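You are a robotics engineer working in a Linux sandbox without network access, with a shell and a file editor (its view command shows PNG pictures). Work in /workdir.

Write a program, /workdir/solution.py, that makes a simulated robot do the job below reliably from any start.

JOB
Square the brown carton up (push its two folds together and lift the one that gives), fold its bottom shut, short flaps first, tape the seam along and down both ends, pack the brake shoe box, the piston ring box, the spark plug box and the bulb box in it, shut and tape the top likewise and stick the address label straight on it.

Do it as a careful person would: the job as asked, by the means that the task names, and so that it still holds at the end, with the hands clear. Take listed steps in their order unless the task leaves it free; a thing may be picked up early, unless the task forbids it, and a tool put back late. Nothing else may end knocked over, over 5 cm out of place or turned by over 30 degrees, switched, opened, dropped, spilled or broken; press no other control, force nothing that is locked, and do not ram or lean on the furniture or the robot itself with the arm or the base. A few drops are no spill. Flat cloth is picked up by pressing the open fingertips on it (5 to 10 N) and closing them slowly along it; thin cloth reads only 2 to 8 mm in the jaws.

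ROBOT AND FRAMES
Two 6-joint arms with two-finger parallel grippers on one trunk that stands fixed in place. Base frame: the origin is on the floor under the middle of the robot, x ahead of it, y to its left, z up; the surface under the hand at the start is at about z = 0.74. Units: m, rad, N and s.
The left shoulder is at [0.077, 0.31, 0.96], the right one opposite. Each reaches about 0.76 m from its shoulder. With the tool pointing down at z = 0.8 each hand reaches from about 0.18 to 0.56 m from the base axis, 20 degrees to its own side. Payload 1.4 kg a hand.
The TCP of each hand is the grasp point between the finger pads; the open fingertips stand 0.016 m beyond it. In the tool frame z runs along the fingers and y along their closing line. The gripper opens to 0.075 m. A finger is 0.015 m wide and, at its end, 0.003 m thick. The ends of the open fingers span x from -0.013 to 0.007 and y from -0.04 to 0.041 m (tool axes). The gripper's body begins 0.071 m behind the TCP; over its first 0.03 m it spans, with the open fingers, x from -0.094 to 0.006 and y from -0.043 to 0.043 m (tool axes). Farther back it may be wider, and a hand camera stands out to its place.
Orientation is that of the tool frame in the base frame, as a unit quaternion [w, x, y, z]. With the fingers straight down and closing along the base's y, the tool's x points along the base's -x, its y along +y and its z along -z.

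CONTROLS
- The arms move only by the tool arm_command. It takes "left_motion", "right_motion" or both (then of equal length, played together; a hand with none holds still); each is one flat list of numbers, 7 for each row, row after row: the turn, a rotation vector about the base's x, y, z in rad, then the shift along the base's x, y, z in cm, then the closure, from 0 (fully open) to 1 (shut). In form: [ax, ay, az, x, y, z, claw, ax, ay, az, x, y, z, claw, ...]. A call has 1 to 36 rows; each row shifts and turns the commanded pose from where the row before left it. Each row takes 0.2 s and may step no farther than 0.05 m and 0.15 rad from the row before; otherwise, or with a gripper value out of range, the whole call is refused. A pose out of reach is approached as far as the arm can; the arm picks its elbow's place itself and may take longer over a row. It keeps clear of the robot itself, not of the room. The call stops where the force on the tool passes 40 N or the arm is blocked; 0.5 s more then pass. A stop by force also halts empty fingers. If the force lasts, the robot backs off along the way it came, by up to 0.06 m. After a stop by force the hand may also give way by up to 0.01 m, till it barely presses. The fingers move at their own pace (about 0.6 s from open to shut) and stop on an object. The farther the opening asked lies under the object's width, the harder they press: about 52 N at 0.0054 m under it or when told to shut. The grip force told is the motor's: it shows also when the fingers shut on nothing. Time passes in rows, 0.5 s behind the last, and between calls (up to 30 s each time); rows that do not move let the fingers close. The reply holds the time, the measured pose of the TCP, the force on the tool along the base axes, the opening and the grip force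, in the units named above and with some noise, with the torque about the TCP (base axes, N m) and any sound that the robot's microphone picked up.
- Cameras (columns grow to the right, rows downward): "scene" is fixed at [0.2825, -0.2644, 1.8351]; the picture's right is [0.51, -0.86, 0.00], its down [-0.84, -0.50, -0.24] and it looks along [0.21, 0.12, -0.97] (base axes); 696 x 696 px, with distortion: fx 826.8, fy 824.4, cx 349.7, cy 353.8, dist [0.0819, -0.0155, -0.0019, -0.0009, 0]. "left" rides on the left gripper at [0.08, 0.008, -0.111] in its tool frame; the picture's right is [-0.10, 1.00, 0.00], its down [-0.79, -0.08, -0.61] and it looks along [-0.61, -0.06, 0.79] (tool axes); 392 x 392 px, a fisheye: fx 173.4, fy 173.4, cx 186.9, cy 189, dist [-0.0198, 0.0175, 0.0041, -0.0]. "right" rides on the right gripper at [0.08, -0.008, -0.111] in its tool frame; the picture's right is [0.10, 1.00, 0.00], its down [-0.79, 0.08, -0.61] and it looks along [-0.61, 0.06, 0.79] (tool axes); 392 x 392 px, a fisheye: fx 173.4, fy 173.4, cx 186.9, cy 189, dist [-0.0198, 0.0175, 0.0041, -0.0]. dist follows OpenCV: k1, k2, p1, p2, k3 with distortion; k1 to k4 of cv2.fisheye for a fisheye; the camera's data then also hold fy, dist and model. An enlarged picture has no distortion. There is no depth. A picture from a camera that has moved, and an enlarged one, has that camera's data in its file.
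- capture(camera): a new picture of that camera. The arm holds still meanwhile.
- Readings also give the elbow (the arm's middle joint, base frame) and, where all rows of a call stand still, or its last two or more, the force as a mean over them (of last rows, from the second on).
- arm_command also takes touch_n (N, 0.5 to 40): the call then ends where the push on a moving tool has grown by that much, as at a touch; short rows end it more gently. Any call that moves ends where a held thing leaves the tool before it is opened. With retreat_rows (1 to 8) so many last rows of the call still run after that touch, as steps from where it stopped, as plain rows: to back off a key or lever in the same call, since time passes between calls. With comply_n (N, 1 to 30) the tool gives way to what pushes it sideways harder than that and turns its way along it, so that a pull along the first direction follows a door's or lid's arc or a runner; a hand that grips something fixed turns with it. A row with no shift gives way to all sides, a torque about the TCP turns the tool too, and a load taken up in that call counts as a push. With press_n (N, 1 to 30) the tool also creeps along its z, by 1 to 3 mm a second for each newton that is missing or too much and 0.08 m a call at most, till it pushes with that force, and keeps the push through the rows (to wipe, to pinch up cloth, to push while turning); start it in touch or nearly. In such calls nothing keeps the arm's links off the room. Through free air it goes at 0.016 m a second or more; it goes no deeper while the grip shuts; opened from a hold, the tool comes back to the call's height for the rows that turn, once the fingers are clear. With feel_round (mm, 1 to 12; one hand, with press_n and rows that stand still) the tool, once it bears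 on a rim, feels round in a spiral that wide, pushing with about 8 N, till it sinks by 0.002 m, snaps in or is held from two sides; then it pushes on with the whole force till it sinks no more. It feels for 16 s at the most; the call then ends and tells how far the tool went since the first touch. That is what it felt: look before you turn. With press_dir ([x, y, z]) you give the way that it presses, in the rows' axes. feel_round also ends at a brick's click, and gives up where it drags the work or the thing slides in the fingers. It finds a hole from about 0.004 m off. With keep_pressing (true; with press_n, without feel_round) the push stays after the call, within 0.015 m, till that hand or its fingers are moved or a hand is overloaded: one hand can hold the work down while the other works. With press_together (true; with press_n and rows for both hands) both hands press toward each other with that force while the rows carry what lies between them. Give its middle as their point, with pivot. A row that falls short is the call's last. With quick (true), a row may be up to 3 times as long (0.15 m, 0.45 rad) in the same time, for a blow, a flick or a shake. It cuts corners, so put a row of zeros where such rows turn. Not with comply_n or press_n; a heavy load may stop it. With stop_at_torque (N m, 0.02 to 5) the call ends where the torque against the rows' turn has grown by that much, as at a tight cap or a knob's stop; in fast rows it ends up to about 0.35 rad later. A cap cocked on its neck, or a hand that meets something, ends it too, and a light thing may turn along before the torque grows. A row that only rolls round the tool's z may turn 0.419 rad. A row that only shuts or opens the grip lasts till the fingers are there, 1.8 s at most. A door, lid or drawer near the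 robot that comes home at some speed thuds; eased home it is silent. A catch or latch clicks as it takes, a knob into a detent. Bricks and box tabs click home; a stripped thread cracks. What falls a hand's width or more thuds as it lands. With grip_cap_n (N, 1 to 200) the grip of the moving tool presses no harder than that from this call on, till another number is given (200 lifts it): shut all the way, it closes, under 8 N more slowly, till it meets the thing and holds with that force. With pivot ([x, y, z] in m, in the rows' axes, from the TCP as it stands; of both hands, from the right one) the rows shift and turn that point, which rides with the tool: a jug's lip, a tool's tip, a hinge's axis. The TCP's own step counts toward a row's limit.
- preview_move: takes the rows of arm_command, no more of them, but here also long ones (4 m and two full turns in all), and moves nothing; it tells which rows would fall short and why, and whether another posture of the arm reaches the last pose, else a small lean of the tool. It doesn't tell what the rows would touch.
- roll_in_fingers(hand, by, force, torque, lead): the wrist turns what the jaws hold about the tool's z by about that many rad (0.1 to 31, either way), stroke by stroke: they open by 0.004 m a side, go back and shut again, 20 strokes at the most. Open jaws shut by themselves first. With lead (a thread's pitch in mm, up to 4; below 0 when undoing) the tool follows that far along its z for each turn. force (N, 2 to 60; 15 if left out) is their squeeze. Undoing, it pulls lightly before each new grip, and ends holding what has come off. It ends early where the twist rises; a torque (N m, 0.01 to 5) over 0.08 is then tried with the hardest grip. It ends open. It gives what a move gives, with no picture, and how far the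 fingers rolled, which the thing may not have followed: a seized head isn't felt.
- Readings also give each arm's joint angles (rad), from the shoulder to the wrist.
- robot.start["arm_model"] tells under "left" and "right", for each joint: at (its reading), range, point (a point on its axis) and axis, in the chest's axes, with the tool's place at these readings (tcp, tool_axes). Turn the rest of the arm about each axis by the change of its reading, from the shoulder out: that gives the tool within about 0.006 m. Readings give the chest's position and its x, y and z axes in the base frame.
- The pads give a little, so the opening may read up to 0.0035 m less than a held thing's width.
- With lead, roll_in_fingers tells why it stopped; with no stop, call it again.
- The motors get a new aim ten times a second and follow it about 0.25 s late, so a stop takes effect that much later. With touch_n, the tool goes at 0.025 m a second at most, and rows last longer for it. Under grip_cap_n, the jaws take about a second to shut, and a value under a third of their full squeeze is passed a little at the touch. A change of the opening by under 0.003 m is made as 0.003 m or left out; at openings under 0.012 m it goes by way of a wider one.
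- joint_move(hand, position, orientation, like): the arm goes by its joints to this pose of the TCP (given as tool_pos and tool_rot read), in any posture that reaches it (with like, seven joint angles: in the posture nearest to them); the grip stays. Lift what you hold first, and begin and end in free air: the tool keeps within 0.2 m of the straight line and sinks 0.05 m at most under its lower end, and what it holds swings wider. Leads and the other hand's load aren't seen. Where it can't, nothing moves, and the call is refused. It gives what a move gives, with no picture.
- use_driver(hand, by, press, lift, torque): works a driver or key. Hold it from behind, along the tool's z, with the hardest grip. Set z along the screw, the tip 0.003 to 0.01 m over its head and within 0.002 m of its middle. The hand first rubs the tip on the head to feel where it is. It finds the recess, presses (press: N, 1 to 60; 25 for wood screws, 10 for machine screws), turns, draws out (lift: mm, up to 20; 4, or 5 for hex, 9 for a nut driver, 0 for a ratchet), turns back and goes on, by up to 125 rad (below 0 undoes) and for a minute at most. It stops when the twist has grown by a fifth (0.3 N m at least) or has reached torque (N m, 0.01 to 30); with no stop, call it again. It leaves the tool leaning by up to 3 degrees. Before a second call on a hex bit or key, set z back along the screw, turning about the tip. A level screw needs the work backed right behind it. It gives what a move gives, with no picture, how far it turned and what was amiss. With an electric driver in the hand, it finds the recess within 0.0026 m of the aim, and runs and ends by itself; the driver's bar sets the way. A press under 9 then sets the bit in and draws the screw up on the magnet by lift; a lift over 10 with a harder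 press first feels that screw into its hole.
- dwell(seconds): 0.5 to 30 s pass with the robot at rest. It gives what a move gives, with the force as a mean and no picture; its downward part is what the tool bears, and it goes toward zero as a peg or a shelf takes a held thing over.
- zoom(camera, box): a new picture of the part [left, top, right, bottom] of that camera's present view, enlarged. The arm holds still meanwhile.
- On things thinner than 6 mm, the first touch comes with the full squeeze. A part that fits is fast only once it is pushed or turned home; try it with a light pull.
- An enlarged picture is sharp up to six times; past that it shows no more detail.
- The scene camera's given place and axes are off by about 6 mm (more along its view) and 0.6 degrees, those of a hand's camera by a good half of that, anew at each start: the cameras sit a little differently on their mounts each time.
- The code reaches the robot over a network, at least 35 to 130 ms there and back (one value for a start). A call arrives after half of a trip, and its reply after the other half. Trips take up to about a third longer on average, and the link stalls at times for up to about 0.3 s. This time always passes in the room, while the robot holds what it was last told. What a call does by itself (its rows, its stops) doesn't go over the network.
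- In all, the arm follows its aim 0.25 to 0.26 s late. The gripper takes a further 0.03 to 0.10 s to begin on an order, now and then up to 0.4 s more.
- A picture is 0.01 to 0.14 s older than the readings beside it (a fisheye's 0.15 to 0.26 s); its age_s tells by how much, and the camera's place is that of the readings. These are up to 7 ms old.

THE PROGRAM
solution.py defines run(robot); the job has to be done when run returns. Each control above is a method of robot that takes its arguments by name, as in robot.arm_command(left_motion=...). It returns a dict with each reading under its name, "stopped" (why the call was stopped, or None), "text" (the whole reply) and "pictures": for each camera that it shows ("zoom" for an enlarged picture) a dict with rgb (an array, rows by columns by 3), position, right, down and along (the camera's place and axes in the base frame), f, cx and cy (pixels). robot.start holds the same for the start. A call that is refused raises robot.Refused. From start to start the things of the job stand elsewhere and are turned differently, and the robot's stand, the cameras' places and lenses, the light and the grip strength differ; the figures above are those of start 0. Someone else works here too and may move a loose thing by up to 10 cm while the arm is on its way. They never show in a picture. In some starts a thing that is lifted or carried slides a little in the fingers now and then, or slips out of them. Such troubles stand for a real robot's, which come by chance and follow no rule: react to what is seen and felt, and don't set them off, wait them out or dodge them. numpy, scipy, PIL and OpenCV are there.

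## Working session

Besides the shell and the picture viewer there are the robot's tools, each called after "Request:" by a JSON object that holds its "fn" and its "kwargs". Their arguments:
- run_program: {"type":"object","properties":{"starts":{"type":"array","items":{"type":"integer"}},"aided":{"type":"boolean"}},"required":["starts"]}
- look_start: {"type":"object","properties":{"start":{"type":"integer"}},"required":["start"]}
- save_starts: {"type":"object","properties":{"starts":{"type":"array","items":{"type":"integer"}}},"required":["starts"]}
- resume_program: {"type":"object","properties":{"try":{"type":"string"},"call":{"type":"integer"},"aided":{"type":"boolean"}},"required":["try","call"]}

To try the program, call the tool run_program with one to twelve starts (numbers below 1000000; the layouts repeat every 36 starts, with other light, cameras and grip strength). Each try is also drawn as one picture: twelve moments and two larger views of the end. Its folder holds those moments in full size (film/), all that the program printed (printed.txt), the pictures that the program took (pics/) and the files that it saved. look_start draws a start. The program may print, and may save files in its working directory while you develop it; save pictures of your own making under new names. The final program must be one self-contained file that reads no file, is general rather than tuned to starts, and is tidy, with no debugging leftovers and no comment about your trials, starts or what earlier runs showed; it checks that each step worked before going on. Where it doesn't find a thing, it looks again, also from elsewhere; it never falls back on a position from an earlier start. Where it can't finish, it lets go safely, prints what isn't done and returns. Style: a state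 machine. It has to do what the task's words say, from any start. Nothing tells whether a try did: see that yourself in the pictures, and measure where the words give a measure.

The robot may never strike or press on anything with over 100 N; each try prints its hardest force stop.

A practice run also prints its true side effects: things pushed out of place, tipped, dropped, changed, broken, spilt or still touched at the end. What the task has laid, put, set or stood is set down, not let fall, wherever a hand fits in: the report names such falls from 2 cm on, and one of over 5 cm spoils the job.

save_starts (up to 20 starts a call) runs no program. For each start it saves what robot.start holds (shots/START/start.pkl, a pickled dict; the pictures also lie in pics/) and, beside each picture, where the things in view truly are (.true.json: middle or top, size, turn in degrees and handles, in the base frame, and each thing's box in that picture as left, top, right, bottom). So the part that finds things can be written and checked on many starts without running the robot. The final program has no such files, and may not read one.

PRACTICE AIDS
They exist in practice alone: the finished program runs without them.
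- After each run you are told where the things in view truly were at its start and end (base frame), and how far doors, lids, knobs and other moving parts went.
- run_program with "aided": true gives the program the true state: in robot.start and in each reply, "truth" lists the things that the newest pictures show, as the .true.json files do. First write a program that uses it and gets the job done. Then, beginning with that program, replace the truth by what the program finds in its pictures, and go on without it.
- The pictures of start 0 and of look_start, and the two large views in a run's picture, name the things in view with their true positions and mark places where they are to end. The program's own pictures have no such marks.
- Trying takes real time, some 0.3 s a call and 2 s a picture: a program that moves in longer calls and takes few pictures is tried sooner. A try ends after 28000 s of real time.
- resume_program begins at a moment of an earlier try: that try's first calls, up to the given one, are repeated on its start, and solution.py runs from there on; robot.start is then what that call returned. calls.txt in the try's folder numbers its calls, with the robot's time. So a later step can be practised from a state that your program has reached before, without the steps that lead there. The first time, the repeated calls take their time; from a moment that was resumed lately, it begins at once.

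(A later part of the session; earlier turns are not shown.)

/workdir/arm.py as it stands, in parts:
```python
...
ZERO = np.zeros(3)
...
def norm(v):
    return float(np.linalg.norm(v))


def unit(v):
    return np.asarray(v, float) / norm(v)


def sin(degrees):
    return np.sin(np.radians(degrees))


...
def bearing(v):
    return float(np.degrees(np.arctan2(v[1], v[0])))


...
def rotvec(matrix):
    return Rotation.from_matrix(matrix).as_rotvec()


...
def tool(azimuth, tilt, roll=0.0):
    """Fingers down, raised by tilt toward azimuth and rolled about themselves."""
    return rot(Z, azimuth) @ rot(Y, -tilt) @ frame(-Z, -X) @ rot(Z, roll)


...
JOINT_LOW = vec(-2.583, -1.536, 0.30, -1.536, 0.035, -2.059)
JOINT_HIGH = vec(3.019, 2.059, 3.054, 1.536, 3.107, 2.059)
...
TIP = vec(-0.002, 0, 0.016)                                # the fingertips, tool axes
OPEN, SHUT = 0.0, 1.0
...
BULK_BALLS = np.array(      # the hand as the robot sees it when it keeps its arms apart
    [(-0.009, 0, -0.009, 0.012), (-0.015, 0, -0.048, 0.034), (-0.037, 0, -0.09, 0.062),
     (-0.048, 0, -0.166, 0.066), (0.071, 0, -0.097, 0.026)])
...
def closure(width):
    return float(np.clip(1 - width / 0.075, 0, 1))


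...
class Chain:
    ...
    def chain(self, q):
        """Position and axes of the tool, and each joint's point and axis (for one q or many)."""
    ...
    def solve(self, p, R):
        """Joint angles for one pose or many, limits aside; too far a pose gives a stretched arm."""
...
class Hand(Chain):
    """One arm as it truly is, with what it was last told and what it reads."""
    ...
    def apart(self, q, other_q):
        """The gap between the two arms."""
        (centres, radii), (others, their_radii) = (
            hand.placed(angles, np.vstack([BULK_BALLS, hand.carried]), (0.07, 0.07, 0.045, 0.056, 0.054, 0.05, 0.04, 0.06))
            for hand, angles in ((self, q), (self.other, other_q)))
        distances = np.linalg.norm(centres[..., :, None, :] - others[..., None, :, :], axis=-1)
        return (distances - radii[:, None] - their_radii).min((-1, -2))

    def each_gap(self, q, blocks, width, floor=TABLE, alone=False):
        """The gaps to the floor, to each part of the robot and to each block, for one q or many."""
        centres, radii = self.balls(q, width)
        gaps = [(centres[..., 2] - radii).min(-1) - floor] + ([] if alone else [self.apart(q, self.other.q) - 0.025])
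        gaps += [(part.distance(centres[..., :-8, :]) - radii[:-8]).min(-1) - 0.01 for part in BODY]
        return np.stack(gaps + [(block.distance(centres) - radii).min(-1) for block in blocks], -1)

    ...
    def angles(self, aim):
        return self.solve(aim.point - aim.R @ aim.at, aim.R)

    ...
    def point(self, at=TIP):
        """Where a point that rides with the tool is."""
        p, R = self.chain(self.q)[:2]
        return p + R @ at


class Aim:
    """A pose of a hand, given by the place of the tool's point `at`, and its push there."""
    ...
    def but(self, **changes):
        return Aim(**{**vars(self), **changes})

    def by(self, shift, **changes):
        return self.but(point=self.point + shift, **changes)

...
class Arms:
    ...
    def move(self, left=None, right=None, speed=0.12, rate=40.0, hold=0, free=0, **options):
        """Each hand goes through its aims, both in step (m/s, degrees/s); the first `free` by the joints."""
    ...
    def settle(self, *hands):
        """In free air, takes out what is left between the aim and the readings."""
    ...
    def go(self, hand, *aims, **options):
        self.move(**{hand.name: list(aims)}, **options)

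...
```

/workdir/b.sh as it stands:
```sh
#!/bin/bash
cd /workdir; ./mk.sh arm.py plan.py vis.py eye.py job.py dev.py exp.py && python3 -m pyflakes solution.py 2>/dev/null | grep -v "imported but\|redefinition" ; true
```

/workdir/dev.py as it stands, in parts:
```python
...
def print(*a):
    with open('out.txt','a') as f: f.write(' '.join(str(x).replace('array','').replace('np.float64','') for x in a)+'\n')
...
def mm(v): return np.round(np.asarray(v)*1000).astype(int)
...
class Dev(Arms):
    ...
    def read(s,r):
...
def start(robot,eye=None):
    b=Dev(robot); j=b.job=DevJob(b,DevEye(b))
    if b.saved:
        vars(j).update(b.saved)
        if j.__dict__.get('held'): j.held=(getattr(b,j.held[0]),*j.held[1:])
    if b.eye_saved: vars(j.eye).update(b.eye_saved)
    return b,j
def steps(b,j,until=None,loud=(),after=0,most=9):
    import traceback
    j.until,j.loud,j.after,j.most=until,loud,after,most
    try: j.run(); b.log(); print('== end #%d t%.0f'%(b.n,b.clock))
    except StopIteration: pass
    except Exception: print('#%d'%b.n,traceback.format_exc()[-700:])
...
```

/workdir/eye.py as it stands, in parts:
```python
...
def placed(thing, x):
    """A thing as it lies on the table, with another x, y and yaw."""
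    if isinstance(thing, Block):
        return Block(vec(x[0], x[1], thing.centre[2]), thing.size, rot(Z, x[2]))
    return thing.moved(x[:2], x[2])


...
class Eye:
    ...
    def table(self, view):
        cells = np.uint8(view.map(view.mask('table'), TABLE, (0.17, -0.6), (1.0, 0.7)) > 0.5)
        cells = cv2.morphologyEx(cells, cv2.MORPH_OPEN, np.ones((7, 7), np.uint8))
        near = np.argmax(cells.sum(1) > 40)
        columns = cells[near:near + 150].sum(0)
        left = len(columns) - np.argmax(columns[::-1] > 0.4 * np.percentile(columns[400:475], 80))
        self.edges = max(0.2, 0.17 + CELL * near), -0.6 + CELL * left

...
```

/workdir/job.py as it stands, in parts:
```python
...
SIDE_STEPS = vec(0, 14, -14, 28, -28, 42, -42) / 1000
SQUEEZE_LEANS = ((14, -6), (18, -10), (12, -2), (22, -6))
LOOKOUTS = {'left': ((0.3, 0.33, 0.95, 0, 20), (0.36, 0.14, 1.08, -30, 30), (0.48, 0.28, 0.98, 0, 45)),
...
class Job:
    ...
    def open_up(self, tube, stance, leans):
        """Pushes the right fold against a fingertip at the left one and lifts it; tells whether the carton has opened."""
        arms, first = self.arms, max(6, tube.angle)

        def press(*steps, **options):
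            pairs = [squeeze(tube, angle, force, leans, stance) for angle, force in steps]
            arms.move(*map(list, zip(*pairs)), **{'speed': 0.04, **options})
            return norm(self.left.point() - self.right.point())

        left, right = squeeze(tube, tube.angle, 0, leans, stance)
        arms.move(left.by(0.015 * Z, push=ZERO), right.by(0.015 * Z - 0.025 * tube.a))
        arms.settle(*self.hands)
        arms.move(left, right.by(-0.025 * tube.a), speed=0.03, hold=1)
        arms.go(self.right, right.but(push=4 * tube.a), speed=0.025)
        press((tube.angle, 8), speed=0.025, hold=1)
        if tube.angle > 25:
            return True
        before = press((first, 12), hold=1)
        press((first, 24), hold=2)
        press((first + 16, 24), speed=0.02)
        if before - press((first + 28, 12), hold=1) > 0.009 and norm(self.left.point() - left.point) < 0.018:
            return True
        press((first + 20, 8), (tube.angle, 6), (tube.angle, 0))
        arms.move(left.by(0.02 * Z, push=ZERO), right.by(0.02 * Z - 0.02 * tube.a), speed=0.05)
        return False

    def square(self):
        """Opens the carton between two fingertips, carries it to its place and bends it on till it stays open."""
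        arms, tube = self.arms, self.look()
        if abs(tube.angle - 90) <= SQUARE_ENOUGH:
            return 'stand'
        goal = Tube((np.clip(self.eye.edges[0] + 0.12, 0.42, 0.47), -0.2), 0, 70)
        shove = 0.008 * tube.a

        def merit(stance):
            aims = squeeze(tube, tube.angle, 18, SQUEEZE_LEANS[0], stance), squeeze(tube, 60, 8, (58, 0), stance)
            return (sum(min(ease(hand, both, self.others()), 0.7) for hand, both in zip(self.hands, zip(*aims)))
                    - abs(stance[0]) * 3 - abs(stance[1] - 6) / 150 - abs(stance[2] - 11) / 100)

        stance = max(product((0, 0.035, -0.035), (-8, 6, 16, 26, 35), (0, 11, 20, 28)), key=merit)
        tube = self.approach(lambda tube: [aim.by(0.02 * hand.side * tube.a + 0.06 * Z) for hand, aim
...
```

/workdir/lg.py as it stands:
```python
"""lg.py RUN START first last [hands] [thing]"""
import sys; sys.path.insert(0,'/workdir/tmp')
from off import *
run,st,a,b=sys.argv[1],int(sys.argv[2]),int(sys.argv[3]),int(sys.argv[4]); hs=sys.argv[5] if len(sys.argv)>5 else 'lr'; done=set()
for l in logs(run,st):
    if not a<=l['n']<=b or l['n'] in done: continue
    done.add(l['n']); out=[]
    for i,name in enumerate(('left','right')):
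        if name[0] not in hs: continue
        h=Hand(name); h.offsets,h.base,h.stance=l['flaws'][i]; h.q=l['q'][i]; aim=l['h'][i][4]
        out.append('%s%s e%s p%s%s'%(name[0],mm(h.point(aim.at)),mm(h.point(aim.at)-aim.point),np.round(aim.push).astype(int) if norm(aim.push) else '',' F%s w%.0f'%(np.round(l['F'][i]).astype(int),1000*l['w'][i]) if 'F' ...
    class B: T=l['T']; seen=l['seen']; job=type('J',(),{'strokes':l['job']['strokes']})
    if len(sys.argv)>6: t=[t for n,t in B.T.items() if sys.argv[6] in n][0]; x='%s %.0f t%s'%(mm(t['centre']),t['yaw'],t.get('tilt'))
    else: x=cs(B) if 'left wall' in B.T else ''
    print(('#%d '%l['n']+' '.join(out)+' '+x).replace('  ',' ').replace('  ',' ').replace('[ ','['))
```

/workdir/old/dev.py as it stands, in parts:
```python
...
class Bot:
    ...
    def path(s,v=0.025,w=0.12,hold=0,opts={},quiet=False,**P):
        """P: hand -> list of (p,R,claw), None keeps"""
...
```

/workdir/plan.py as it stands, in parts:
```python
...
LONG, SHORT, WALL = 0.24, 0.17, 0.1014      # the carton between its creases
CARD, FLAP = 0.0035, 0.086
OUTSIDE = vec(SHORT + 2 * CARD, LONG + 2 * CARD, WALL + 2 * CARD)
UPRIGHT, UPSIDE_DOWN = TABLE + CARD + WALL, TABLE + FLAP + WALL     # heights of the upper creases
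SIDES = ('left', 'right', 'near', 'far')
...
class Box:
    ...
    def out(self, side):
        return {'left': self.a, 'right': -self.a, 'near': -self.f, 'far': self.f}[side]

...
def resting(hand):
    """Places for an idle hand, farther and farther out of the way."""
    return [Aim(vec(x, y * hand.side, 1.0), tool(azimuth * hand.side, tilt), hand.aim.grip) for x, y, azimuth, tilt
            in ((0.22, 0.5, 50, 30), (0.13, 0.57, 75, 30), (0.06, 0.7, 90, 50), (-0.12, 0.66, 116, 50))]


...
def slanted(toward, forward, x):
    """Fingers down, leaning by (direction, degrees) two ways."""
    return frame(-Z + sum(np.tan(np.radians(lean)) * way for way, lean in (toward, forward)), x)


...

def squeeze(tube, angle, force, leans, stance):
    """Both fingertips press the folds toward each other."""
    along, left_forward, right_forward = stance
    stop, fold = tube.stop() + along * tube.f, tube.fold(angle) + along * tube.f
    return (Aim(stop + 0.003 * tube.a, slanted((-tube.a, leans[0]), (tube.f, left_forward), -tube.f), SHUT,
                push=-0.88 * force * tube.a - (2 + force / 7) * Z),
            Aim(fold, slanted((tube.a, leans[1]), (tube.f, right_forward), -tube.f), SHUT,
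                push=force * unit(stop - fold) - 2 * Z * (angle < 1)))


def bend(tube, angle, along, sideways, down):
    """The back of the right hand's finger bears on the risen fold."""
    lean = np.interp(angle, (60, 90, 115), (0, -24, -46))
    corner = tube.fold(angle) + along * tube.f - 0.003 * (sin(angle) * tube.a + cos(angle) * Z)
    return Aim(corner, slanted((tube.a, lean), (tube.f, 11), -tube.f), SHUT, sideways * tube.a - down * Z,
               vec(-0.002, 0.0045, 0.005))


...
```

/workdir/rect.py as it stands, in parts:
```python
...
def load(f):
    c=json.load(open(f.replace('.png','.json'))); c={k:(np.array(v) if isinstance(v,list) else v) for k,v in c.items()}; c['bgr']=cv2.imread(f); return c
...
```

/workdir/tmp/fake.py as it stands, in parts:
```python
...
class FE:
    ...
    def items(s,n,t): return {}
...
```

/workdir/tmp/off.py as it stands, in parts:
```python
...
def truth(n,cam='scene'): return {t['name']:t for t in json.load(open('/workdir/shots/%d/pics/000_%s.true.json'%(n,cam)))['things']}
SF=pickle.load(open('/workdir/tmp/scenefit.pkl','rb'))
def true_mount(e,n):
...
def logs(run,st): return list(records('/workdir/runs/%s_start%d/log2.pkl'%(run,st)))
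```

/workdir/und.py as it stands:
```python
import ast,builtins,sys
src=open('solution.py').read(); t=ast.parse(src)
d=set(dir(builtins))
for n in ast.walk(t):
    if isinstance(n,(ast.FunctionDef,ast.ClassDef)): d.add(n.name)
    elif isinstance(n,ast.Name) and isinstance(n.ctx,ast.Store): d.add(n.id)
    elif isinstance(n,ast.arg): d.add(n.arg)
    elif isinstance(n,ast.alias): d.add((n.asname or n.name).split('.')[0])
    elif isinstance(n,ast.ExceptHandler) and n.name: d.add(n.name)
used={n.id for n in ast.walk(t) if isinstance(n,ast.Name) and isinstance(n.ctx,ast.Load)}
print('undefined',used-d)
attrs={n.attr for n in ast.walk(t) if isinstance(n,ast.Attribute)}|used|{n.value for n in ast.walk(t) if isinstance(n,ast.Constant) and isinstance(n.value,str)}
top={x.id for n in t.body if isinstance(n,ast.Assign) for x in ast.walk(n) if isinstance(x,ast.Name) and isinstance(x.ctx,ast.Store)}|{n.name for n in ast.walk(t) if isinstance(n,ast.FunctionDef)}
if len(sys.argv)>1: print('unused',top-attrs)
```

Request:
{"fn": "resume_program", "kwargs": {"try": "103_start9", "call": 96, "aided": true}}

```text
start 9: the program ran to its end; ended at 420 s after 142 calls; force stops 0; side effects: none; picture: runs/104_start9/film.png
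truly, at the start (base frame, m): brown carton middle [0.401, -0.091, 0.742], turned -82.0 degrees; brake shoe box middle [0.304, 0.188, 0.758], turned 19.0 degrees; brown carton inside top [0.357, -0.097, 0.828], turned -82.0 degrees; piston ring box middle [0.451, 0.114, 0.75], turned 153.0 degrees; spark plug box middle [0.601, 0.076, 0.752], turned 138.0 degrees; bulb box middle [0.353, 0.315, 0.759], turned 66.0 degrees; address label middle [0.587, 0.205, 0.815], turned -85.0 degrees; brown carton left bottom flap middle [0.307, -0.069, 0.749], turned to 0.0 degrees (shut 90.0, open 0.0); brown carton front bottom flap middle [0.308, -0.104, 0.742], turned to 0.0 degrees (shut 90.0, open 0.0); brown carton left wall middle [0.396, -0.056, 0.749], turned to 2.0 degrees (shut 90.0, open 0.0); brown carton back bottom flap middle [0.333, -0.273, 0.752], turned to 0.0 degrees (shut 90.0, open 0.0); brown carton back wall middle [0.425, -0.259, 0.752], turned to 178.0 degrees (shut 90.0, open 0.0); brown carton left top flap middle [0.485, -0.043, 0.749], turned to 0.0 degrees (shut 90.0, open 0.0); brown carton front top flap middle [0.494, -0.077, 0.742], turned to 0.0 degrees (shut 90.0, open 0.0); brown carton back top flap middle [0.518, -0.245, 0.752], turned to 0.0 degrees (shut 90.0, open 0.0)
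truly, at the end (base frame, m): brown carton middle [0.407, -0.123, 0.742], turned -72.0 degrees; brake shoe box middle [0.304, 0.188, 0.758], turned 19.0 degrees; brown carton inside top [0.365, -0.136, 0.828], turned -72.0 degrees; piston ring box middle [0.464, 0.38, 0.75], turned -168.0 degrees; spark plug box middle [0.462, 0.278, 0.752], turned 178.0 degrees; bulb box middle [0.353, 0.315, 0.759], turned 66.0 degrees; address label middle [0.587, 0.205, 0.815], turned -85.0 degrees; brown carton left wall middle [0.396, -0.089, 0.749], turned to 2.0 degrees (shut 90.0, open 0.0); red tape gun middle [0.501, -0.529, 0.769], turned -16.0 degrees; brown carton right wall middle [0.47, -0.318, 0.745], turned to 2.0 degrees (shut 90.0, open 0.0); brown carton left bottom flap middle [0.311, -0.117, 0.749], turned to 0.0 degrees (shut 90.0, open 0.0); brown carton left top flap middle [0.482, -0.062, 0.749], turned to 0.0 degrees (shut 90.0, open 0.0); brown carton right bottom flap middle [0.384, -0.345, 0.745], turned to 0.1 degrees (shut 90.0, open 0.0); brown carton front bottom flap middle [0.318, -0.151, 0.742], turned to 0.3 degrees (shut 90.0, open 0.0); brown carton back wall middle [0.459, -0.284, 0.752], turned to 178.0 degrees (shut 90.0, open 0.0); brown carton front top flap middle [0.496, -0.094, 0.742], turned to 0.2 degrees (shut 90.0, open 0.0)
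truly, parts that move: brown carton left bottom flap turns from 90 (shut) to 0 (open) degrees: 0 at the start, 0 to 0 on the way, 0 at the end; brown carton front bottom flap turns from 90 (shut) to 0 (open) degrees: 0 at the start, 0 to 0.3 on the way, 0.3 at the end; brown carton left wall turns from 90 (shut) to 0 (open) degrees: 2 at the start, 2 to 7.6 on the way, 2 at the end; brown carton back bottom flap turns from 90 (shut) to 0 (open) degrees: 0 at the start, 0 to 0.1 on the way, 0.1 at the end; brown carton back wall turns from 90 (shut) to 0 (open) degrees: 178 at the start, 172.4 to 178 on the way, 178 at the end; brown carton left top flap turns from 90 (shut) to 0 (open) degrees: 0 at the start, 0 to 0 on the way, 0 at the end; brown carton front top flap turns from 90 (shut) to 0 (open) degrees: 0 at the start, 0 to 0.2 on the way, 0.2 at the end; brown carton back top flap turns from 90 (shut) to 0 (open) degrees: 0 at the start, 0 to 0 on the way, 0 at the end
```

```bash
cd /workdir && grep -v '^ #' runs/104_start9/out.txt | cut -c1-200
```

```text
resumed 103_start9 97 square dt -0.10 d 0.011
(35, -8) 0 z1.7 6:7/5 th2.0 9:8/8 th2.0 12:12/11 th2.0 15:15/14 th2.0 18:16/15 th2.0 21:19/18 th2.0 24:22/20 th2.0
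   after th2.0
(45, -8) 0 z2.1 6:9/6 th2.0 9:12/8 th2.0 12:14/11 th2.0 15:17/14 th2.0 18:19/16 th2.0 21:20/19 th2.0 24:21/19 th6.5
   after th2.0
(25, -8) 0 z1.6 6:7/5 th2.0 9:9/7 th2.0 12:10/10 th2.0 15:14/13 th2.0 18:17/15 th2.0 21:19/18 th2.0 24:21/18 th2.0
   after th2.0
(35, 25) 0.004 z7.3 6:7/6 th2.0 9:8/8 th2.0 12:11/10 th7.2
   after th2.0
(35, 25) 0.002 z3.4 6:7/5 th2.0 9:11/7 th2.0 12:13/11 th2.0 15:16/13 th2.0 18:18/15 th2.0 21:21/19 th7.6
   after th2.0
(35, -16) 0 z6.5 6:1/1 th2.0 9:3/1 th2.0 12:2/1 th2.0 15:4/1 th2.0 18:2/1 th2.0 21:1/1 th2.0 24:2/1 th2.0
   after th2.0
(14, -6) 0 z-3.6 6:7/5 th2.0 9:10/9 th2.0 12:11/12 th2.0 15:16/15 th2.0 18:16/17 th2.0 21:16/17 th2.0 24:17/16 th2.0
   after th2.0
```

```bash
cd /workdir && python3 - <<'E'
import re
p=open('plan.py').read()
old=p[p.index('def squeeze('):p.index('def bend(')]
new='''def squeeze(tube, angle, force, leans, stance):
    """The edges of two fingertips press the folds toward each other.

    A flat carton gives only if both bear at half the height of a fold, so the hands lean by as much
    as brings their leading edges there when their trailing edges stand on the table."""
    along, left_forward, right_forward = stance
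    stop, fold = tube.stop() + along * tube.f, tube.fold(angle) + along * tube.f
    width = (FOLD_HEIGHT - 0.0075 * sin(right_forward)) / sin(leans[1]) - 0.0055 if leans[1] else 0.0
    return (Aim(stop + 0.003 * tube.a, slanted((-tube.a, leans[0]), (tube.f, left_forward), -tube.f), SHUT,
                push=-0.88 * force * tube.a - (2 + force / 7) * Z),
            Aim(fold + (CARD if tube.angle < FLAT else -0.002) * Z, slanted((tube.a, leans[1]), (tube.f, right_forward), -tube.f),
                closure(width), force * unit(stop - fold) - 1.5 * Z * (angle < FLAT), TIP + (width / 2 + 0.003) * Y))


'''
p=p.replace(old,new)
p=p.replace("CARD, FLAP = 0.0035, 0.086\n","CARD, FLAP = 0.0035, 0.086\nFLAT, FOLD_HEIGHT = 4, 0.0094               # the most degrees of a flat carton, and where its raised fold then is\n")
open('plan.py','w').write(p)
j=open('job.py').read()
j=j.replace("SQUEEZE_LEANS = ((14, -6), (18, -10), (12, -2), (22, -6))","SQUEEZE_LEANS = ((33, 25), (40, 20), (33, 30))")
old=j[j.index("        left, right = squeeze(tube, tube.angle, 0, leans, stance)\n"):j.index("    def square(self):")]
new='''        left, right = squeeze(tube, tube.angle, 0, leans, stance)
        arms.move(left.by(0.015 * Z, push=ZERO), right.by(0.015 * Z - 0.022 * tube.a, push=ZERO))
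        arms.settle(*self.hands)
        arms.move(left, right.by(-0.022 * tube.a), speed=0.03, hold=1)
        arms.go(self.right, right.but(push=right.push + 5 * tube.a), speed=0.025)
        press((tube.angle, 9), speed=0.025, hold=1)
        if tube.angle > 25:
            return True
        before = press((first, 9), hold=1)
        press((first, 15), hold=2)
        press((first, 23), hold=2)
        press((first + 16, 18), speed=0.02)
        if before - press((first + 28, 10), hold=1) > 0.009 and norm(self.left.point() - left.point) < 0.018:
            return True
        press((first + 20, 8), (tube.angle, 6), (tube.angle, 0))
        arms.move(left.by(0.02 * Z, push=ZERO), right.by(0.02 * Z - 0.02 * tube.a, push=ZERO), speed=0.05)
        return False

'''
j=j.replace(old,new)
j=j.replace("shove = 0.008 * tube.a","shove = 0.005 * tube.a")
open('job.py','w').write(j)
E
cat > exp.py <<'E'
def run(robot):
    b,j=start(robot); steps(b,j,until='short_flaps',most=3,loud=())
E
./b.sh; python3 und.py; python3 lg.py 103 17 80 90 l | cut -c1-150; grep -n "clear" -A3 runs/103_start17/out.txt | cut -c1-170 | head -20
```

```text
undefined set()
#80 l[547 82 813] e[-9 -3 -2] p F[-9 3 -1] w53 C [405 -212 747] y10 p90 th2 
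#81 l[550 80 818] e[-6 -4 3] p F[-9 3 0] w53 C [405 -212 747] y10 p90 th2 
#82 l[564 88 814] e[8 4 -1] p F[-10 3 -1] w53 C [405 -212 747] y10 p90 th2 
#83 l[570 86 820] e[14 2 5] p F[-9 4 -1] w53 C [405 -212 747] y10 p90 th2 
#84 l[570 86 820] e[14 2 5] p F[-9 4 -1] w53 C [405 -212 747] y10 p90 th2 
#85 l[567 87 774] e[0 0 0] p F[-3 1 3] w53 C [405 -212 747] y10 p90 th2 
#86 l[570 89 767] e[3 2 -6] p F[8 -3 -1] w65 C [405 -212 747] y10 p90 th2 
#87 l[568 130 812] e[1 1 -4] p F[7 -2 0] w65 C [405 -212 747] y10 p90 th2 
#88 l[567 130 812] e[0 1 -4] p F[10 -2 -1] w65 C [405 -212 747] y10 p90 th2 
#89 l[567 130 812] e[0 1 -4] p F[9 -2 0] w65 C [405 -212 747] y10 p90 th2 
#90 l[223 498 1010] e[3 -2 10] p F[1 1 2] w65 C [405 -213 747] y10 p90 th2 
7:== clear #61 t112 r6
8-  #85 !limit left [ 0.  0. 10.  0.  0.  0.]
9-  #85 stopped in row 4 (left hand): the force on the tool passed i [-3.  1.  3.] [0. 1. 0.]
10:clear: a move was cut short: stopped in row 4 (left hand): the force on the tool passed its limit at 40 N (the readings are from after the 
11- #92 T[ 375 -129] y10 2 q0.7 1.0 e[-16   0] 0 C [ 405 -213  747] y10 p90 th2 
12:== clear #92 t200 r7
13-  #99 !limit left [0. 0. 4. 0. 0. 0.]
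14-  #99 stopped in row 4 (left hand): the force on the tool passed i [-4.  1. -1.] [-0. -0.  1.]
15:clear: a move was cut short: stopped in row 4 (left hand): the force on the tool passed its limit at 40 N (the readings are from after the 
16- #106 T[ 375 -129] y10 2 q0.7 1.0 e[-16   0] 0 C [ 405 -213  747] y10 p90 th2 
17:== clear #106 t226 r8
18-  #109 stopped (left hand): the force on the tool passed its limit  [-24.  10.   2.] [-0.  0.  0.]
19-== square #134 t271 r9
20- #135 T[ 375 -129] y10 2 q0.7 1.0 e[-16   0] 0 C [ 405 -213  747] y10 p90 th2 
```

```bash
cd /workdir && cat > tmp/q.py <<'E'
"""q.py RUN START first last hand"""
import sys; sys.path.insert(0,'/workdir/tmp')
from off import *
run,st,a,b=sys.argv[1],int(sys.argv[2]),int(sys.argv[3]),int(sys.argv[4]); i='lr'.index(sys.argv[5]); done=set()
for l in logs(run,st):
    if not a<=l['n']<=b or l['n'] in done: continue
    done.add(l['n']); h=Hand(('left','right')[i]); h.offsets,h.base,h.stance=l['flaws'][i]; h.q=l['q'][i]; aim=l['h'][i][4]
    o=Hand(('left','right')[1-i]); o.offsets,o.base,o.stance=l['flaws'][1-i]; o.q=l['q'][1-i]; h.other=o; h.carried=l['h'][i][5]; o.carried=l['h'][1-i][5]
    print('#%d'%l['n'],mm(h.point(aim.at)),'e',mm(h.point(aim.at)-aim.point),'q',np.round(h.q,2),'trim',np.round(l['h'][i][2],2),'F',np.round(l['F'][i]).astype(int),'apart %.3f'%h.apart(h.q,o.q))
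E
python3 tmp/q.py 103 17 81 86 l; python3 tmp/q.py 103 17 107 110 l;  python3 tmp/q.py 103 2 103 108 l; grep -h "#10[5-9] \|#44[0-9] " runs/103_start2/out.txt | cut -c1-250; grep -h "#2[45][0-9] " runs/103_start0/out.txt | cut -c1-250;  grep -h "#25[0-9] " runs/103_start23/out.txt | cut -c1-250
```

```text
#81 [550  80 818] e [-6 -4  3] q [0.36 1.15 0.66 1.2  1.56 1.86] trim [ 0.  0. -0. -0.  0. -0.] F [-9  3  0] apart 0.418
#82 [564  88 814] e [ 8  4 -1] q [0.33 1.2  0.58 1.22 1.55 1.86] trim [-0.01  0.05 -0.09  0.04 -0.   -0.  ] F [-10   3  -1] apart 0.425
#83 [570  86 820] e [14  2  5] q [0.33 1.21 0.56 1.22 1.55 1.86] trim [-0.01  0.05 -0.09  0.04 -0.   -0.  ] F [-9  4 -1] apart 0.425
#84 [570  86 820] e [14  2  5] q [0.33 1.21 0.56 1.22 1.55 1.86] trim [-0.01  0.05 -0.09  0.04 -0.   -0.  ] F [-9  4 -1] apart 0.425
#85 [567  87 774] e [0 0 0] q [0.32 1.25 0.59 1.16 1.51 1.86] trim [0. 0. 0. 0. 0. 0.] F [-3  1  3] apart 0.428
#86 [570  89 767] e [ 3  2 -6] q [0.32 1.28 0.55 1.18 1.52 1.86] trim [0. 0. 0. 0. 0. 0.] F [ 8 -3 -1] apart 0.429
#107 [ 232  495 1024] e [12 -5 24] q [-0.93 -0.4   1.94  0.97  1.46 -0.06] trim [0. 0. 0. 0. 0. 0.] F [2 1 3] apart 0.379
#108 [554  72 839] e [ 18 -12  23] q [ 0.42  1.3   0.27  1.3   1.25 -1.01] trim [0. 0. 0. 0. 0. 0.] F [-6  2 -1] apart 0.416
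#109 [556  69 829] e [ 20 -15  13] q [ 0.43  1.21  0.49  1.15  1.25 -1.03] trim [0. 0. 0. 0. 0. 0.] F [-24  10   2] apart 0.413
#110 [507  97 801] e [-30  13 -15] q [ 0.43  0.95  1.1   0.87  1.29 -0.98] trim [-0.   -0.18  0.4  -0.21  0.03  0.03] F [ 8 -4  0] apart 0.404
#103 [659 125 754] e [-2  5 -4] q [0.36 1.4  0.57 0.61 2.07 0.58] trim [-0.    0.02 -0.03  0.03  0.01  0.  ] F [-7  2  3] apart 0.418
#104 [661 120 757] e [ 0  0 -2] q [0.37 1.39 0.58 0.59 2.06 0.58] trim [ 0.  0. -0. -0.  0. -0.] F [ 0  0 -1] apart 0.416
#105 [661 119 757] e [ 0 -1 -2] q [0.37 1.39 0.59 0.59 2.06 0.58] trim [ 0.  0. -0. -0.  0. -0.] F [0 1 1] apart 0.416
#106 [669 118 832] e [ 7 -2  3] q [0.36 1.32 0.44 0.76 2.06 0.57] trim [ 0.  0. -0. -0.  0. -0.] F [ 0  0 -1] apart 0.414
#107 [579 157 813] e [0 0 0] q [0.32 0.71 1.68 0.05 1.85 0.3 ] trim [0. 0. 0. 0. 0. 0.] F [-5  2  0] apart 0.404
#108 [578 157 813] e [-1  0  0] q [0.32 0.71 1.68 0.05 1.85 0.3 ] trim [0. 0. 0. 0. 0. 0.] F [-4  2 -1] apart 0.404
  #107 stopped in row 4 (left hand): the arm was blocked; the comma [-5.  2. -0.] [ 0. -0. -0.]
  #441 !limit left [0. 0. 5. 0. 0. 0.]
  #442 !limit left [0. 0. 5. 0. 0. 0.]
  #445 !limit left [0. 0. 5. 0. 0. 0.]
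  #445 left hand out of reach, approached as far as the arm can: row 2 (row 2: the arm can't take that pose from this posture; short by 0.004 m and 0.035 rad)
  #447 !limit left [0. 0. 4. 0. 0. 0.]
  #448 !limit left [0. 0. 5. 0. 0. 0.]
 #241 B[ 406 -109] y18 90/90/90/90 q0.9 1.0 e[-2  4] 0 C [ 408 -113  876] y18 p0 
 #248 B[ 411 -112] y-55 90/90/90/90 q0.9 1.0 e[-2  3] 0 C [ 412 -115  876] y-55 p0 
  #250 right hand out of reach, approached as far as the arm can: row 17 (row 17: the arm would meet the other arm; short by 0.013 m and 0.017 rad)
 #258 B[ 411 -112] y-55 90/90/90/90 q0.9 1.0 e[-2  3] 0 C [ 412 -115  876] y-55 p0 
== turn #258 t581 r17
 #250 T[ 409 -216] y4 85 q0.9 1.0 e[-8 -3] -0 C [ 418 -220  828] y4 p90 th85 
== stand #250 t519 r14
  #253 left hand out of reach, approached as far as the arm can: row 4 (row 4: the arm would meet the robot's body; short by 0.004 m and 0.017 rad)
 #255 T[ 409 -216] y4 85 q0.9 1.0 e[-8 -3] -0 C [ 417 -220  829] y4 p90 th85 
  #258 left hand out of reach, approached as far as the arm can: row 12 (row 12: the arm would meet the other arm; short by 0.014 m and 0.07 rad)
```

```bash
cd /workdir && python3 tmp/q.py 103 0 248 251 r;python3 tmp/q.py 103 0 248 251 l; python3 tmp/q.py 103 23 251 259 l; python3 tmp/q.py 103 23 257 258 r; python3 tmp/q.py 103 2 438 448 l; grep -h "out of reach" runs/103_start*/out.txt | sed 's/.*(row [0-9]*: //; s/; short.*//' | sort | uniq -c
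```

```text
#248 [ 225 -502 1002] e [ 5 -2  2] q [-0.93 -0.43  2.05  0.94  1.55 -0.04] trim [-0. -0. -0. -0.  0.  0.] F [ 1 -1  2] apart 0.368
#249 [ 223 -504 1002] e [ 3 -4  2] q [-0.93 -0.43  2.05  0.93  1.55 -0.08] trim [-0. -0. -0. -0.  0.  0.] F [ 2 -1  2] apart 0.135
#251 [ 565 -143  967] e [0 0 0] q [0.3  0.69 0.9  1.03 1.68 0.49] trim [0. 0. 0. 0. 0. 0.] F [0 1 1] apart 0.052
#248 [ 220  500 1001] e [0 0 1] q [-0.87 -0.42  2.06  0.96  1.56 -0.02] trim [ 0. -0. -0.  0. -0.  0.] F [4 2 2] apart 0.368
#249 [ 253 -110  952] e [-3  4  0] q [1.1  0.43 1.36 0.97 1.69 0.92] trim [ 0. -0. -0.  0. -0.  0.] F [-2  6 -3] apart 0.135
#251 [ 253 -111  952] e [-2  3  0] q [1.1  0.43 1.36 0.96 1.69 0.92] trim [ 0. -0. -0.  0. -0.  0.] F [-2  4 -2] apart 0.052
#251 [ 224  502 1005] e [4 2 5] q [-0.85 -0.39  2.05  0.97  1.62 -0.04] trim [ 0.    0.01 -0.02 -0.   -0.    0.  ] F [2 1 2] apart 0.418
#254 [ 221 -230  921] e [ 2 -1  5] q [ 1.55  0.81  1.72 -0.73  2.5  -1.27] trim [ 0.    0.01 -0.02 -0.   -0.    0.  ] F [0 1 0] apart 0.047
#255 [ 221 -230  921] e [ 2 -1  5] q [ 1.55  0.81  1.72 -0.73  2.5  -1.27] trim [ 0.    0.01 -0.02 -0.   -0.    0.  ] F [0 1 0] apart 0.047
#256 [ 289 -226  918] e [ 1 -3  3] q [ 1.41  0.83  1.7  -0.75  2.37 -1.32] trim [ 0.    0.01 -0.02 -0.   -0.    0.  ] F [-1  6  2] apart 0.061
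#257 [ 290 -232  927] e [ 1 -8 12] q [ 1.41  0.84  1.69 -0.77  2.36 -1.36] trim [ 0.    0.01 -0.02 -0.   -0.    0.  ] F [-1  4  3] apart 0.057
#259 [ 256 -207 1014] e [0 0 0] q [ 1.46  0.54  1.32  0.43  2.35 -0.71] trim [0. 0. 0. 0. 0. 0.] F [ 2  2 -1] apart 0.006
#257 [  63 -702  998] e [ 3 -2 -2] q [-1.59 -0.18  2.06  0.34  1.59 -0.08] trim [ 0.01  0.   -0.    0.    0.01  0.01] F [0 1 1] apart 0.057
#438 [390 327 764] e [-1  1 -1] q [-0.1   0.56  2.04  0.39  1.58  0.1 ] trim [-0.01 -0.    0.01  0.   -0.01 -0.02] F [-1  0  3] apart 0.443
#439 [398 327 836] e [7 1 0] q [-0.1   0.39  1.94  0.63  1.58  0.1 ] trim [-0. -0.  0.  0. -0. -0.] F [ 0  0 -3] apart 0.437
#440 [429 -60 997] e [ 2 -2  0] q [ 0.69  0.66  0.94  1.05  1.29 -0.44] trim [-0. -0.  0.  0. -0. -0.] F [-7  5 -5] apart 0.330
#441 [441 -36 856] e [-10  13 -12] q [ 0.7   1.27  0.29  1.5   1.46 -0.49] trim [-0.   -0.01  0.01  0.   -0.   -0.  ] F [0 0 0] apart 0.330
#442 [455 -49 852] e [ 4  0 17] q [ 0.7   1.3   0.24  1.44  1.46 -0.49] trim [-0.   -0.01  0.01  0.   -0.   -0.  ] F [-1  0  2] apart 0.329
#443 [444 -41 795] e [ -7   8 -28] q [ 0.71  1.28  0.52  1.27  1.46 -0.49] trim [ 0.   -0.02  0.09 -0.04  0.   -0.  ] F [ 7 -5  0] apart 0.329
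#444 [442 -40 781] e [ -9   9 -14] q [ 0.71  1.25  0.62  1.19  1.47 -0.49] trim [ 0.   -0.02  0.09 -0.04  0.   -0.  ] F [ 4 -3  1] apart 0.328
#446 [463 -64 824] e [0 0 0] q [ 0.71  1.33  0.24  1.38  1.45 -0.49] trim [0. 0. 0. 0. 0. 0.] F [-3  2  1] apart 0.329
#447 [442 -46 781] e [-22  18 -43] q [ 0.71  1.38  0.31  1.4   1.45 -0.49] trim [0. 0. 0. 0. 0. 0.] F [ 4 -2 -3] apart 0.329
#448 [434 -39 841] e [-30  25 -43] q [ 0.71  1.21  0.4   1.46  1.45 -0.49] trim [0. 0. 0. 0. 0. 0.] F [ 1 -1 -3] apart 0.328
      5 clear: the bulb box is out of reach
      1 joint 2 at its end (1 is at the shoulder)
     28 joint 4 at its end (1 is at the shoulder)
      1 joint 4, 6 at its end (1 is at the shoulder)
      1 joint 6 at its end (1 is at the shoulder)
      2 the arm can't take that pose from this posture
      9 the arm would meet the other arm
      1 the arm would meet the robot's body
      5 turn: the corners of the carton are out of reach
```

```bash
cd /workdir && grep "out of reach" runs/103_start*/out.txt | sed 's/runs.103_//; s/.out.txt://; s/out of reach, approached as far as the arm can//; s/(row [0-9]*: //' | cut -c1-140 | awk '{k=$1; c[k]++; if(c[k]<=5) print}'; sed -n '/^== turn/,$p' runs/103_start17/out.txt | head -12 | cut -c1-150
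```

```text
start0  #250 right hand : row 17 the arm would meet the other arm; short by 0.013 m and 0.017 rad)
start0  #260 right hand : row 17 the arm would meet the other arm; short by 0.021 m and 0.017 rad)
start0  #262 left hand : row 1 the arm would meet the other arm; short by 0.004 m and 0.017 rad)
start0  #271 right hand : row 17 the arm would meet the other arm; short by 0.018 m and 0.017 rad)
start0  #281 right hand : row 17 the arm would meet the other arm; short by 0.015 m and 0.017 rad)
start11  #548 right hand : row 17 the arm can't take that pose from this posture; short by 0.016 m and 0.035 rad)
start11  #549 right hand : row 15 joint 2 at its end (1 is at the shoulder); short by 0.019 m and 0.052 rad)
start11  #553 right hand : row 4 joint 4 at its end (1 is at the shoulder); short by 0.011 m and 0.052 rad)
start11  #556 right hand : row 1 joint 4 at its end (1 is at the shoulder); short by 0.03 m and 0.122 rad)
start11  #557 right hand : row 1 joint 4 at its end (1 is at the shoulder); short by 0.032 m and 0.122 rad)
start17turn: the corners of the carton are out of reach
start17turn: the corners of the carton are out of reach
start17turn: the corners of the carton are out of reach
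start17turn: the corners of the carton are out of reach
start17turn: the corners of the carton are out of reach
start18  #395 left hand : row 2 joint 4 at its end (1 is at the shoulder); short by 0.013 m and 0.017 rad)
start2  #445 left hand : row 2 the arm can't take that pose from this posture; short by 0.004 m and 0.035 rad)
start23  #253 left hand : row 4 the arm would meet the robot's body; short by 0.004 m and 0.017 rad)
start23  #258 left hand : row 12 the arm would meet the other arm; short by 0.014 m and 0.07 rad)
start23  #261 left hand : row 4 the arm would meet the other arm; short by 0.004 m and 0.017 rad)
start23  #263 right hand : row 1 the arm would meet the other arm; short by 0.009 m and 0.017 rad)
start23  #311 right hand : row 10 joint 4, 6 at its end (1 is at the shoulder); short by 0.005 m and 0.017 rad)
start6clear: the bulb box is out of reach
start6clear: the bulb box is out of reach
start6clear: the bulb box is out of reach
start6clear: the bulb box is out of reach
start6clear: the bulb box is out of reach
== turn #299 t643 r19
 #302 B[ 402 -122] y13 90/90/90/90 q0.8 0.9 e[-16  -3] -0 C [ 417 -119  876] y13 p0 bt=10?
 #309 B[ 433 -105] y-64 90/90/90/90 q0.8 1.0 e[-15   3] 0 C [ 449 -107  876] y-64 p0 
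turn: the corners of the carton are out of reach
 #316 B[ 433 -105] y-64 90/90/90/90 q0.8 1.0 e[-15   3] 0 C [ 449 -107  876] y-64 p0 
== turn #316 t682 r20
turn: the corners of the carton are out of reach
 #323 B[ 433 -104] y-64 90/90/90/90 q0.8 1.0 e[-15   3] 0 C [ 449 -107  876] y-64 p0 
== turn #323 t692 r20
turn: the corners of the carton are out of reach
 #330 B[ 433 -105] y-64 90/90/90/90 q0.8 1.0 e[-15   3] 0 C [ 449 -107  876] y-64 p0 
== turn #330 t702 r20
```

```bash
cd /workdir && cp exp.py exp_sq.py && cat > exp.py <<'E'
def run(robot):
    b,j=start(robot); rng=np.random.default_rng(1); out=[]
    L,R=b.hands; q0=[L.q.copy(),R.q.copy()]
    def sample(h,kind):
        while True:
            if kind=='near': p=rng.uniform((0.18,-0.28,0.82),(0.34,0.1,1.05))*(1,h.side,1)
            elif kind=='far': p=rng.uniform((0.4,-0.1,0.85),(0.62,0.35,1.02))*(1,h.side,1)
            elif kind=='rest': a=resting(h)[rng.integers(4)]; return h.angles(a)
            way=p-h.base; az=bearing(way)+rng.uniform(-60,60)
            Rm=tool(az,rng.uniform(0,35) if rng.random()<0.6 else rng.uniform(35,90),rng.uniform(-120,120)); q=h.solve(p,Rm)
            if (np.minimum(q-JOINT_LOW,JOINT_HIGH-q)>0.12).all() and q[2]>0.6 and norm(h.chain(q)[0]-p)<1e-3: return q
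    def rows(h,qs):
        p,Rm=h.chain(h.q)[:2]; o=[]
        for q in qs:
            p2,R2=h.chain(q)[:2]; o+=[*rotvec(R2@Rm.T),*(100*(p2-p)),0.5]; p,Rm=p2,R2
        return [float(x) for x in o]
    def body(h,q): return h.each_gap(q,[],0.04,alone=True)[...,1:].min(-1)
    n=0
    while n<260:
        kinds=[('near','far'),('near','far'),('far','near'),('near','rest'),('near','near'),('far','far')][n%6]
        a,c=sample(L,kinds[0]),sample(R,kinds[1])
        s=np.linspace(0,1,200)[:,None]; A,C=q0[0]+s*(a-q0[0]),q0[1]+s*(c-q0[1]); g=L.apart(A,C); bg=np.minimum(body(L,A),body(R,C))
        if g.min()>0.015 and (n%6!=3 or bg.min()>0.0) or n%6!=3 and bg.min()<0.02: continue
        k=np.argmax(np.minimum(g-0.09,bg-0.05)<0); k2=np.argmax(np.minimum(g+0.03,bg+0.04)<0) or 199
        idx=np.r_[np.linspace(0,k,11)[1:],np.linspace(k,k2,27)[1:]].round().astype(int)
        try: r=robot.preview_move(left_motion=rows(L,A[idx]),right_motion=rows(R,C[idx]))
        except robot.Refused as e: print('refused',str(e)[:100]); n+=1; continue
        out.append((A[idx],C[idx],r['text'])); n+=1
        if n<4: print(r['text'][:500])
    pickle.dump(out,open('prev.pkl','wb'))
E
./b.sh
```

```text
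(no output)
```

Request:
{"fn": "run_program", "kwargs": {"starts": [0], "aided": true}}

```text
start 0: the program ran to its end; ended at 49 s after 260 calls; force stops 0; side effects: none; picture: runs/105_start0/film.png
truly, at the start (base frame, m): brown carton middle [0.449, -0.187, 0.742], turned -71.0 degrees; brake shoe box middle [0.416, 0.172, 0.758], turned -19.0 degrees; brown carton inside top [0.406, -0.201, 0.828], turned -71.0 degrees; piston ring box middle [0.566, 0.178, 0.75], turned 164.0 degrees; spark plug box middle [0.46, 0.056, 0.752], turned 153.0 degrees; bulb box middle [0.629, 0.004, 0.759], turned 117.0 degrees; address label middle [0.664, 0.182, 0.815], turned -104.0 degrees; brown carton left bottom flap middle [0.352, -0.183, 0.749], turned to 0.0 degrees (shut 90.0, open 0.0); brown carton front bottom flap middle [0.36, -0.217, 0.742], turned to 0.0 degrees (shut 90.0, open 0.0); brown carton left wall middle [0.437, -0.153, 0.749], turned to 2.0 degrees (shut 90.0, open 0.0); brown carton left top flap middle [0.522, -0.124, 0.749], turned to 0.0 degrees (shut 90.0, open 0.0); brown carton front top flap middle [0.537, -0.156, 0.742], turned to 0.0 degrees (shut 90.0, open 0.0); brown carton back bottom flap middle [0.415, -0.378, 0.752], turned to 0.0 degrees (shut 90.0, open 0.0); brown carton back wall middle [0.504, -0.347, 0.752], turned to 178.0 degrees (shut 90.0, open 0.0); brown carton back top flap middle [0.593, -0.317, 0.752], turned to 0.0 degrees (shut 90.0, open 0.0)
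truly, at the end (base frame, m): brown carton middle [0.449, -0.187, 0.742], turned -71.0 degrees; brake shoe box middle [0.416, 0.172, 0.758], turned -19.0 degrees; brown carton inside top [0.406, -0.201, 0.828], turned -71.0 degrees; piston ring box middle [0.566, 0.178, 0.75], turned 164.0 degrees; spark plug box middle [0.46, 0.056, 0.752], turned 153.0 degrees; bulb box middle [0.629, 0.004, 0.759], turned 117.0 degrees; address label middle [0.664, 0.182, 0.815], turned -104.0 degrees; brown carton left bottom flap middle [0.352, -0.183, 0.749], turned to 0.0 degrees (shut 90.0, open 0.0); brown carton front bottom flap middle [0.36, -0.217, 0.742], turned to 0.0 degrees (shut 90.0, open 0.0); brown carton left wall middle [0.437, -0.153, 0.749], turned to 2.0 degrees (shut 90.0, open 0.0); brown carton left top flap middle [0.522, -0.124, 0.749], turned to 0.0 degrees (shut 90.0, open 0.0); brown carton front top flap middle [0.537, -0.156, 0.742], turned to 0.0 degrees (shut 90.0, open 0.0); brown carton back bottom flap middle [0.415, -0.378, 0.752], turned to 0.0 degrees (shut 90.0, open 0.0); brown carton back wall middle [0.504, -0.347, 0.752], turned to 178.0 degrees (shut 90.0, open 0.0); brown carton back top flap middle [0.593, -0.317, 0.752], turned to 0.0 degrees (shut 90.0, open 0.0)
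truly, parts that move: brown carton left bottom flap turns from 90 (shut) to 0 (open) degrees: 0 at the start, 0 to 0 on the way, 0 at the end; brown carton front bottom flap turns from 90 (shut) to 0 (open) degrees: 0 at the start, 0 to 0 on the way, 0 at the end; brown carton left wall turns from 90 (shut) to 0 (open) degrees: 2 at the start, 2 to 2 on the way, 2 at the end; brown carton left top flap turns from 90 (shut) to 0 (open) degrees: 0 at the start, 0 to 0 on the way, 0 at the end; brown carton front top flap turns from 90 (shut) to 0 (open) degrees: 0 at the start, 0 to 0 on the way, 0 at the end; brown carton back bottom flap turns from 90 (shut) to 0 (open) degrees: 0 at the start, 0 to 0 on the way, 0 at the end; brown carton back wall turns from 90 (shut) to 0 (open) degrees: 178 at the start, 178 to 178 on the way, 178 at the end; brown carton back top flap turns from 90 (shut) to 0 (open) degrees: 0 at the start, 0 to 0 on the way, 0 at the end
```

```bash
cd /workdir && head -8 runs/105_start0/out.txt | cut -c1-400; cat > tmp/t20.py <<'E'
import sys,re; sys.path.insert(0,'/workdir/tmp')
from off import *
D=pickle.load(open('runs/105_start0/prev.pkl','rb'))
L,R=Hand('left'),Hand('right'); L.other,R.other=R,L
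from collections import Counter
cn=Counter(); rows=[]
for A,C,t in D:
    m=re.findall(r'(left|right) hand[^\n]*?row (\d+): ([^;]*);',t)
    if not m: cn['none']+=1; rows.append(('none',None,35,A,C)); continue
    side,k,why=min(m,key=lambda x:int(x[1])); cn[why[:40]]+=1; rows.append((why,side,int(k)-1,A,C))
print(cn)
pickle.dump(rows,open('tmp/prevrows.pkl','wb'))
names=['tip','fing','body','wrist','cam','up1','up2','elb','f1','f2','f3','wr','bey']
from collections import defaultdict
S=defaultdict(list)
for why,side,k,A,C in rows:
    if 'other arm' in why and k>0:
        (c1,r1),(c2,r2)=(h.placed(q,BULK_BALLS,(0.07,0.07,0.045,0.056,0.054,0.05,0.04,0.06)) for h,q in ((L,A[k]),(R,C[k])))
        d=np.linalg.norm(c1[:,None]-c2[None],axis=-1)-r1[:,None]-r2; i,j=np.unravel_index(d.argmin(),d.shape)
        S[tuple(sorted((names[i],names[j])))].append(int(d.min()*1000))
for k,v in sorted(S.items()): print(k,sorted(v))
E
python3 tmp/t20.py
```

```text
left hand would fall short: row 31, 32 (row 31: the arm would meet the other arm; short by 0.007 m and 0.017 rad; no clear posture reaches the last pose from here)
left hand would fall short: row 23, 24 (row 23: the arm would meet the other arm; short by 0.01 m and 0.0 rad; no clear posture reaches the last pose from here; it does with the tool turned by [-0.262, 0.017, 0.0] rad about the base axes)
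every row is in reach
Counter({'none': 146, 'the arm would meet the other arm': 92, "the arm would meet the robot's body": 22})
('bey', 'body') [-11, -8, -7, 4, 5, 15]
('bey', 'wrist') [21, 22]
('body', 'body') [-30, -28, -25, -24, -19, -18, -18, 0, 0, 15]
('body', 'cam') [-24, -21, -20]
('body', 'f1') [-2, 22]
('body', 'f2') [8, 13]
('body', 'f3') [-3, 0, 17]
('body', 'fing') [15]
('body', 'tip') [-19, 7]
('body', 'up1') [-2]
('body', 'up2') [13]
('body', 'wrist') [-30, -19, -15, -15, -13, -10, -10, -9, -8, -6, -6, -4, -3, -3, -3, -2, -2, 0, 2, 3, 7, 10, 16, 28, 28, 29]
('cam', 'up1') [-7]
('cam', 'wrist') [-7, 2, 8, 19, 31, 37]
('f1', 'wrist') [16, 24, 26]
('f2', 'wr') [-30]
('f2', 'wrist') [6, 8]
('f3', 'wrist') [14]
('fing', 'wrist') [-9]
('tip', 'wrist') [-21, -6, -5, -2, 10]
('up2', 'wrist') [-11, 1]
('wrist', 'wrist') [-24, -16, -14, -10, -10, -9, -8, -7, -3, -2, -1]
```

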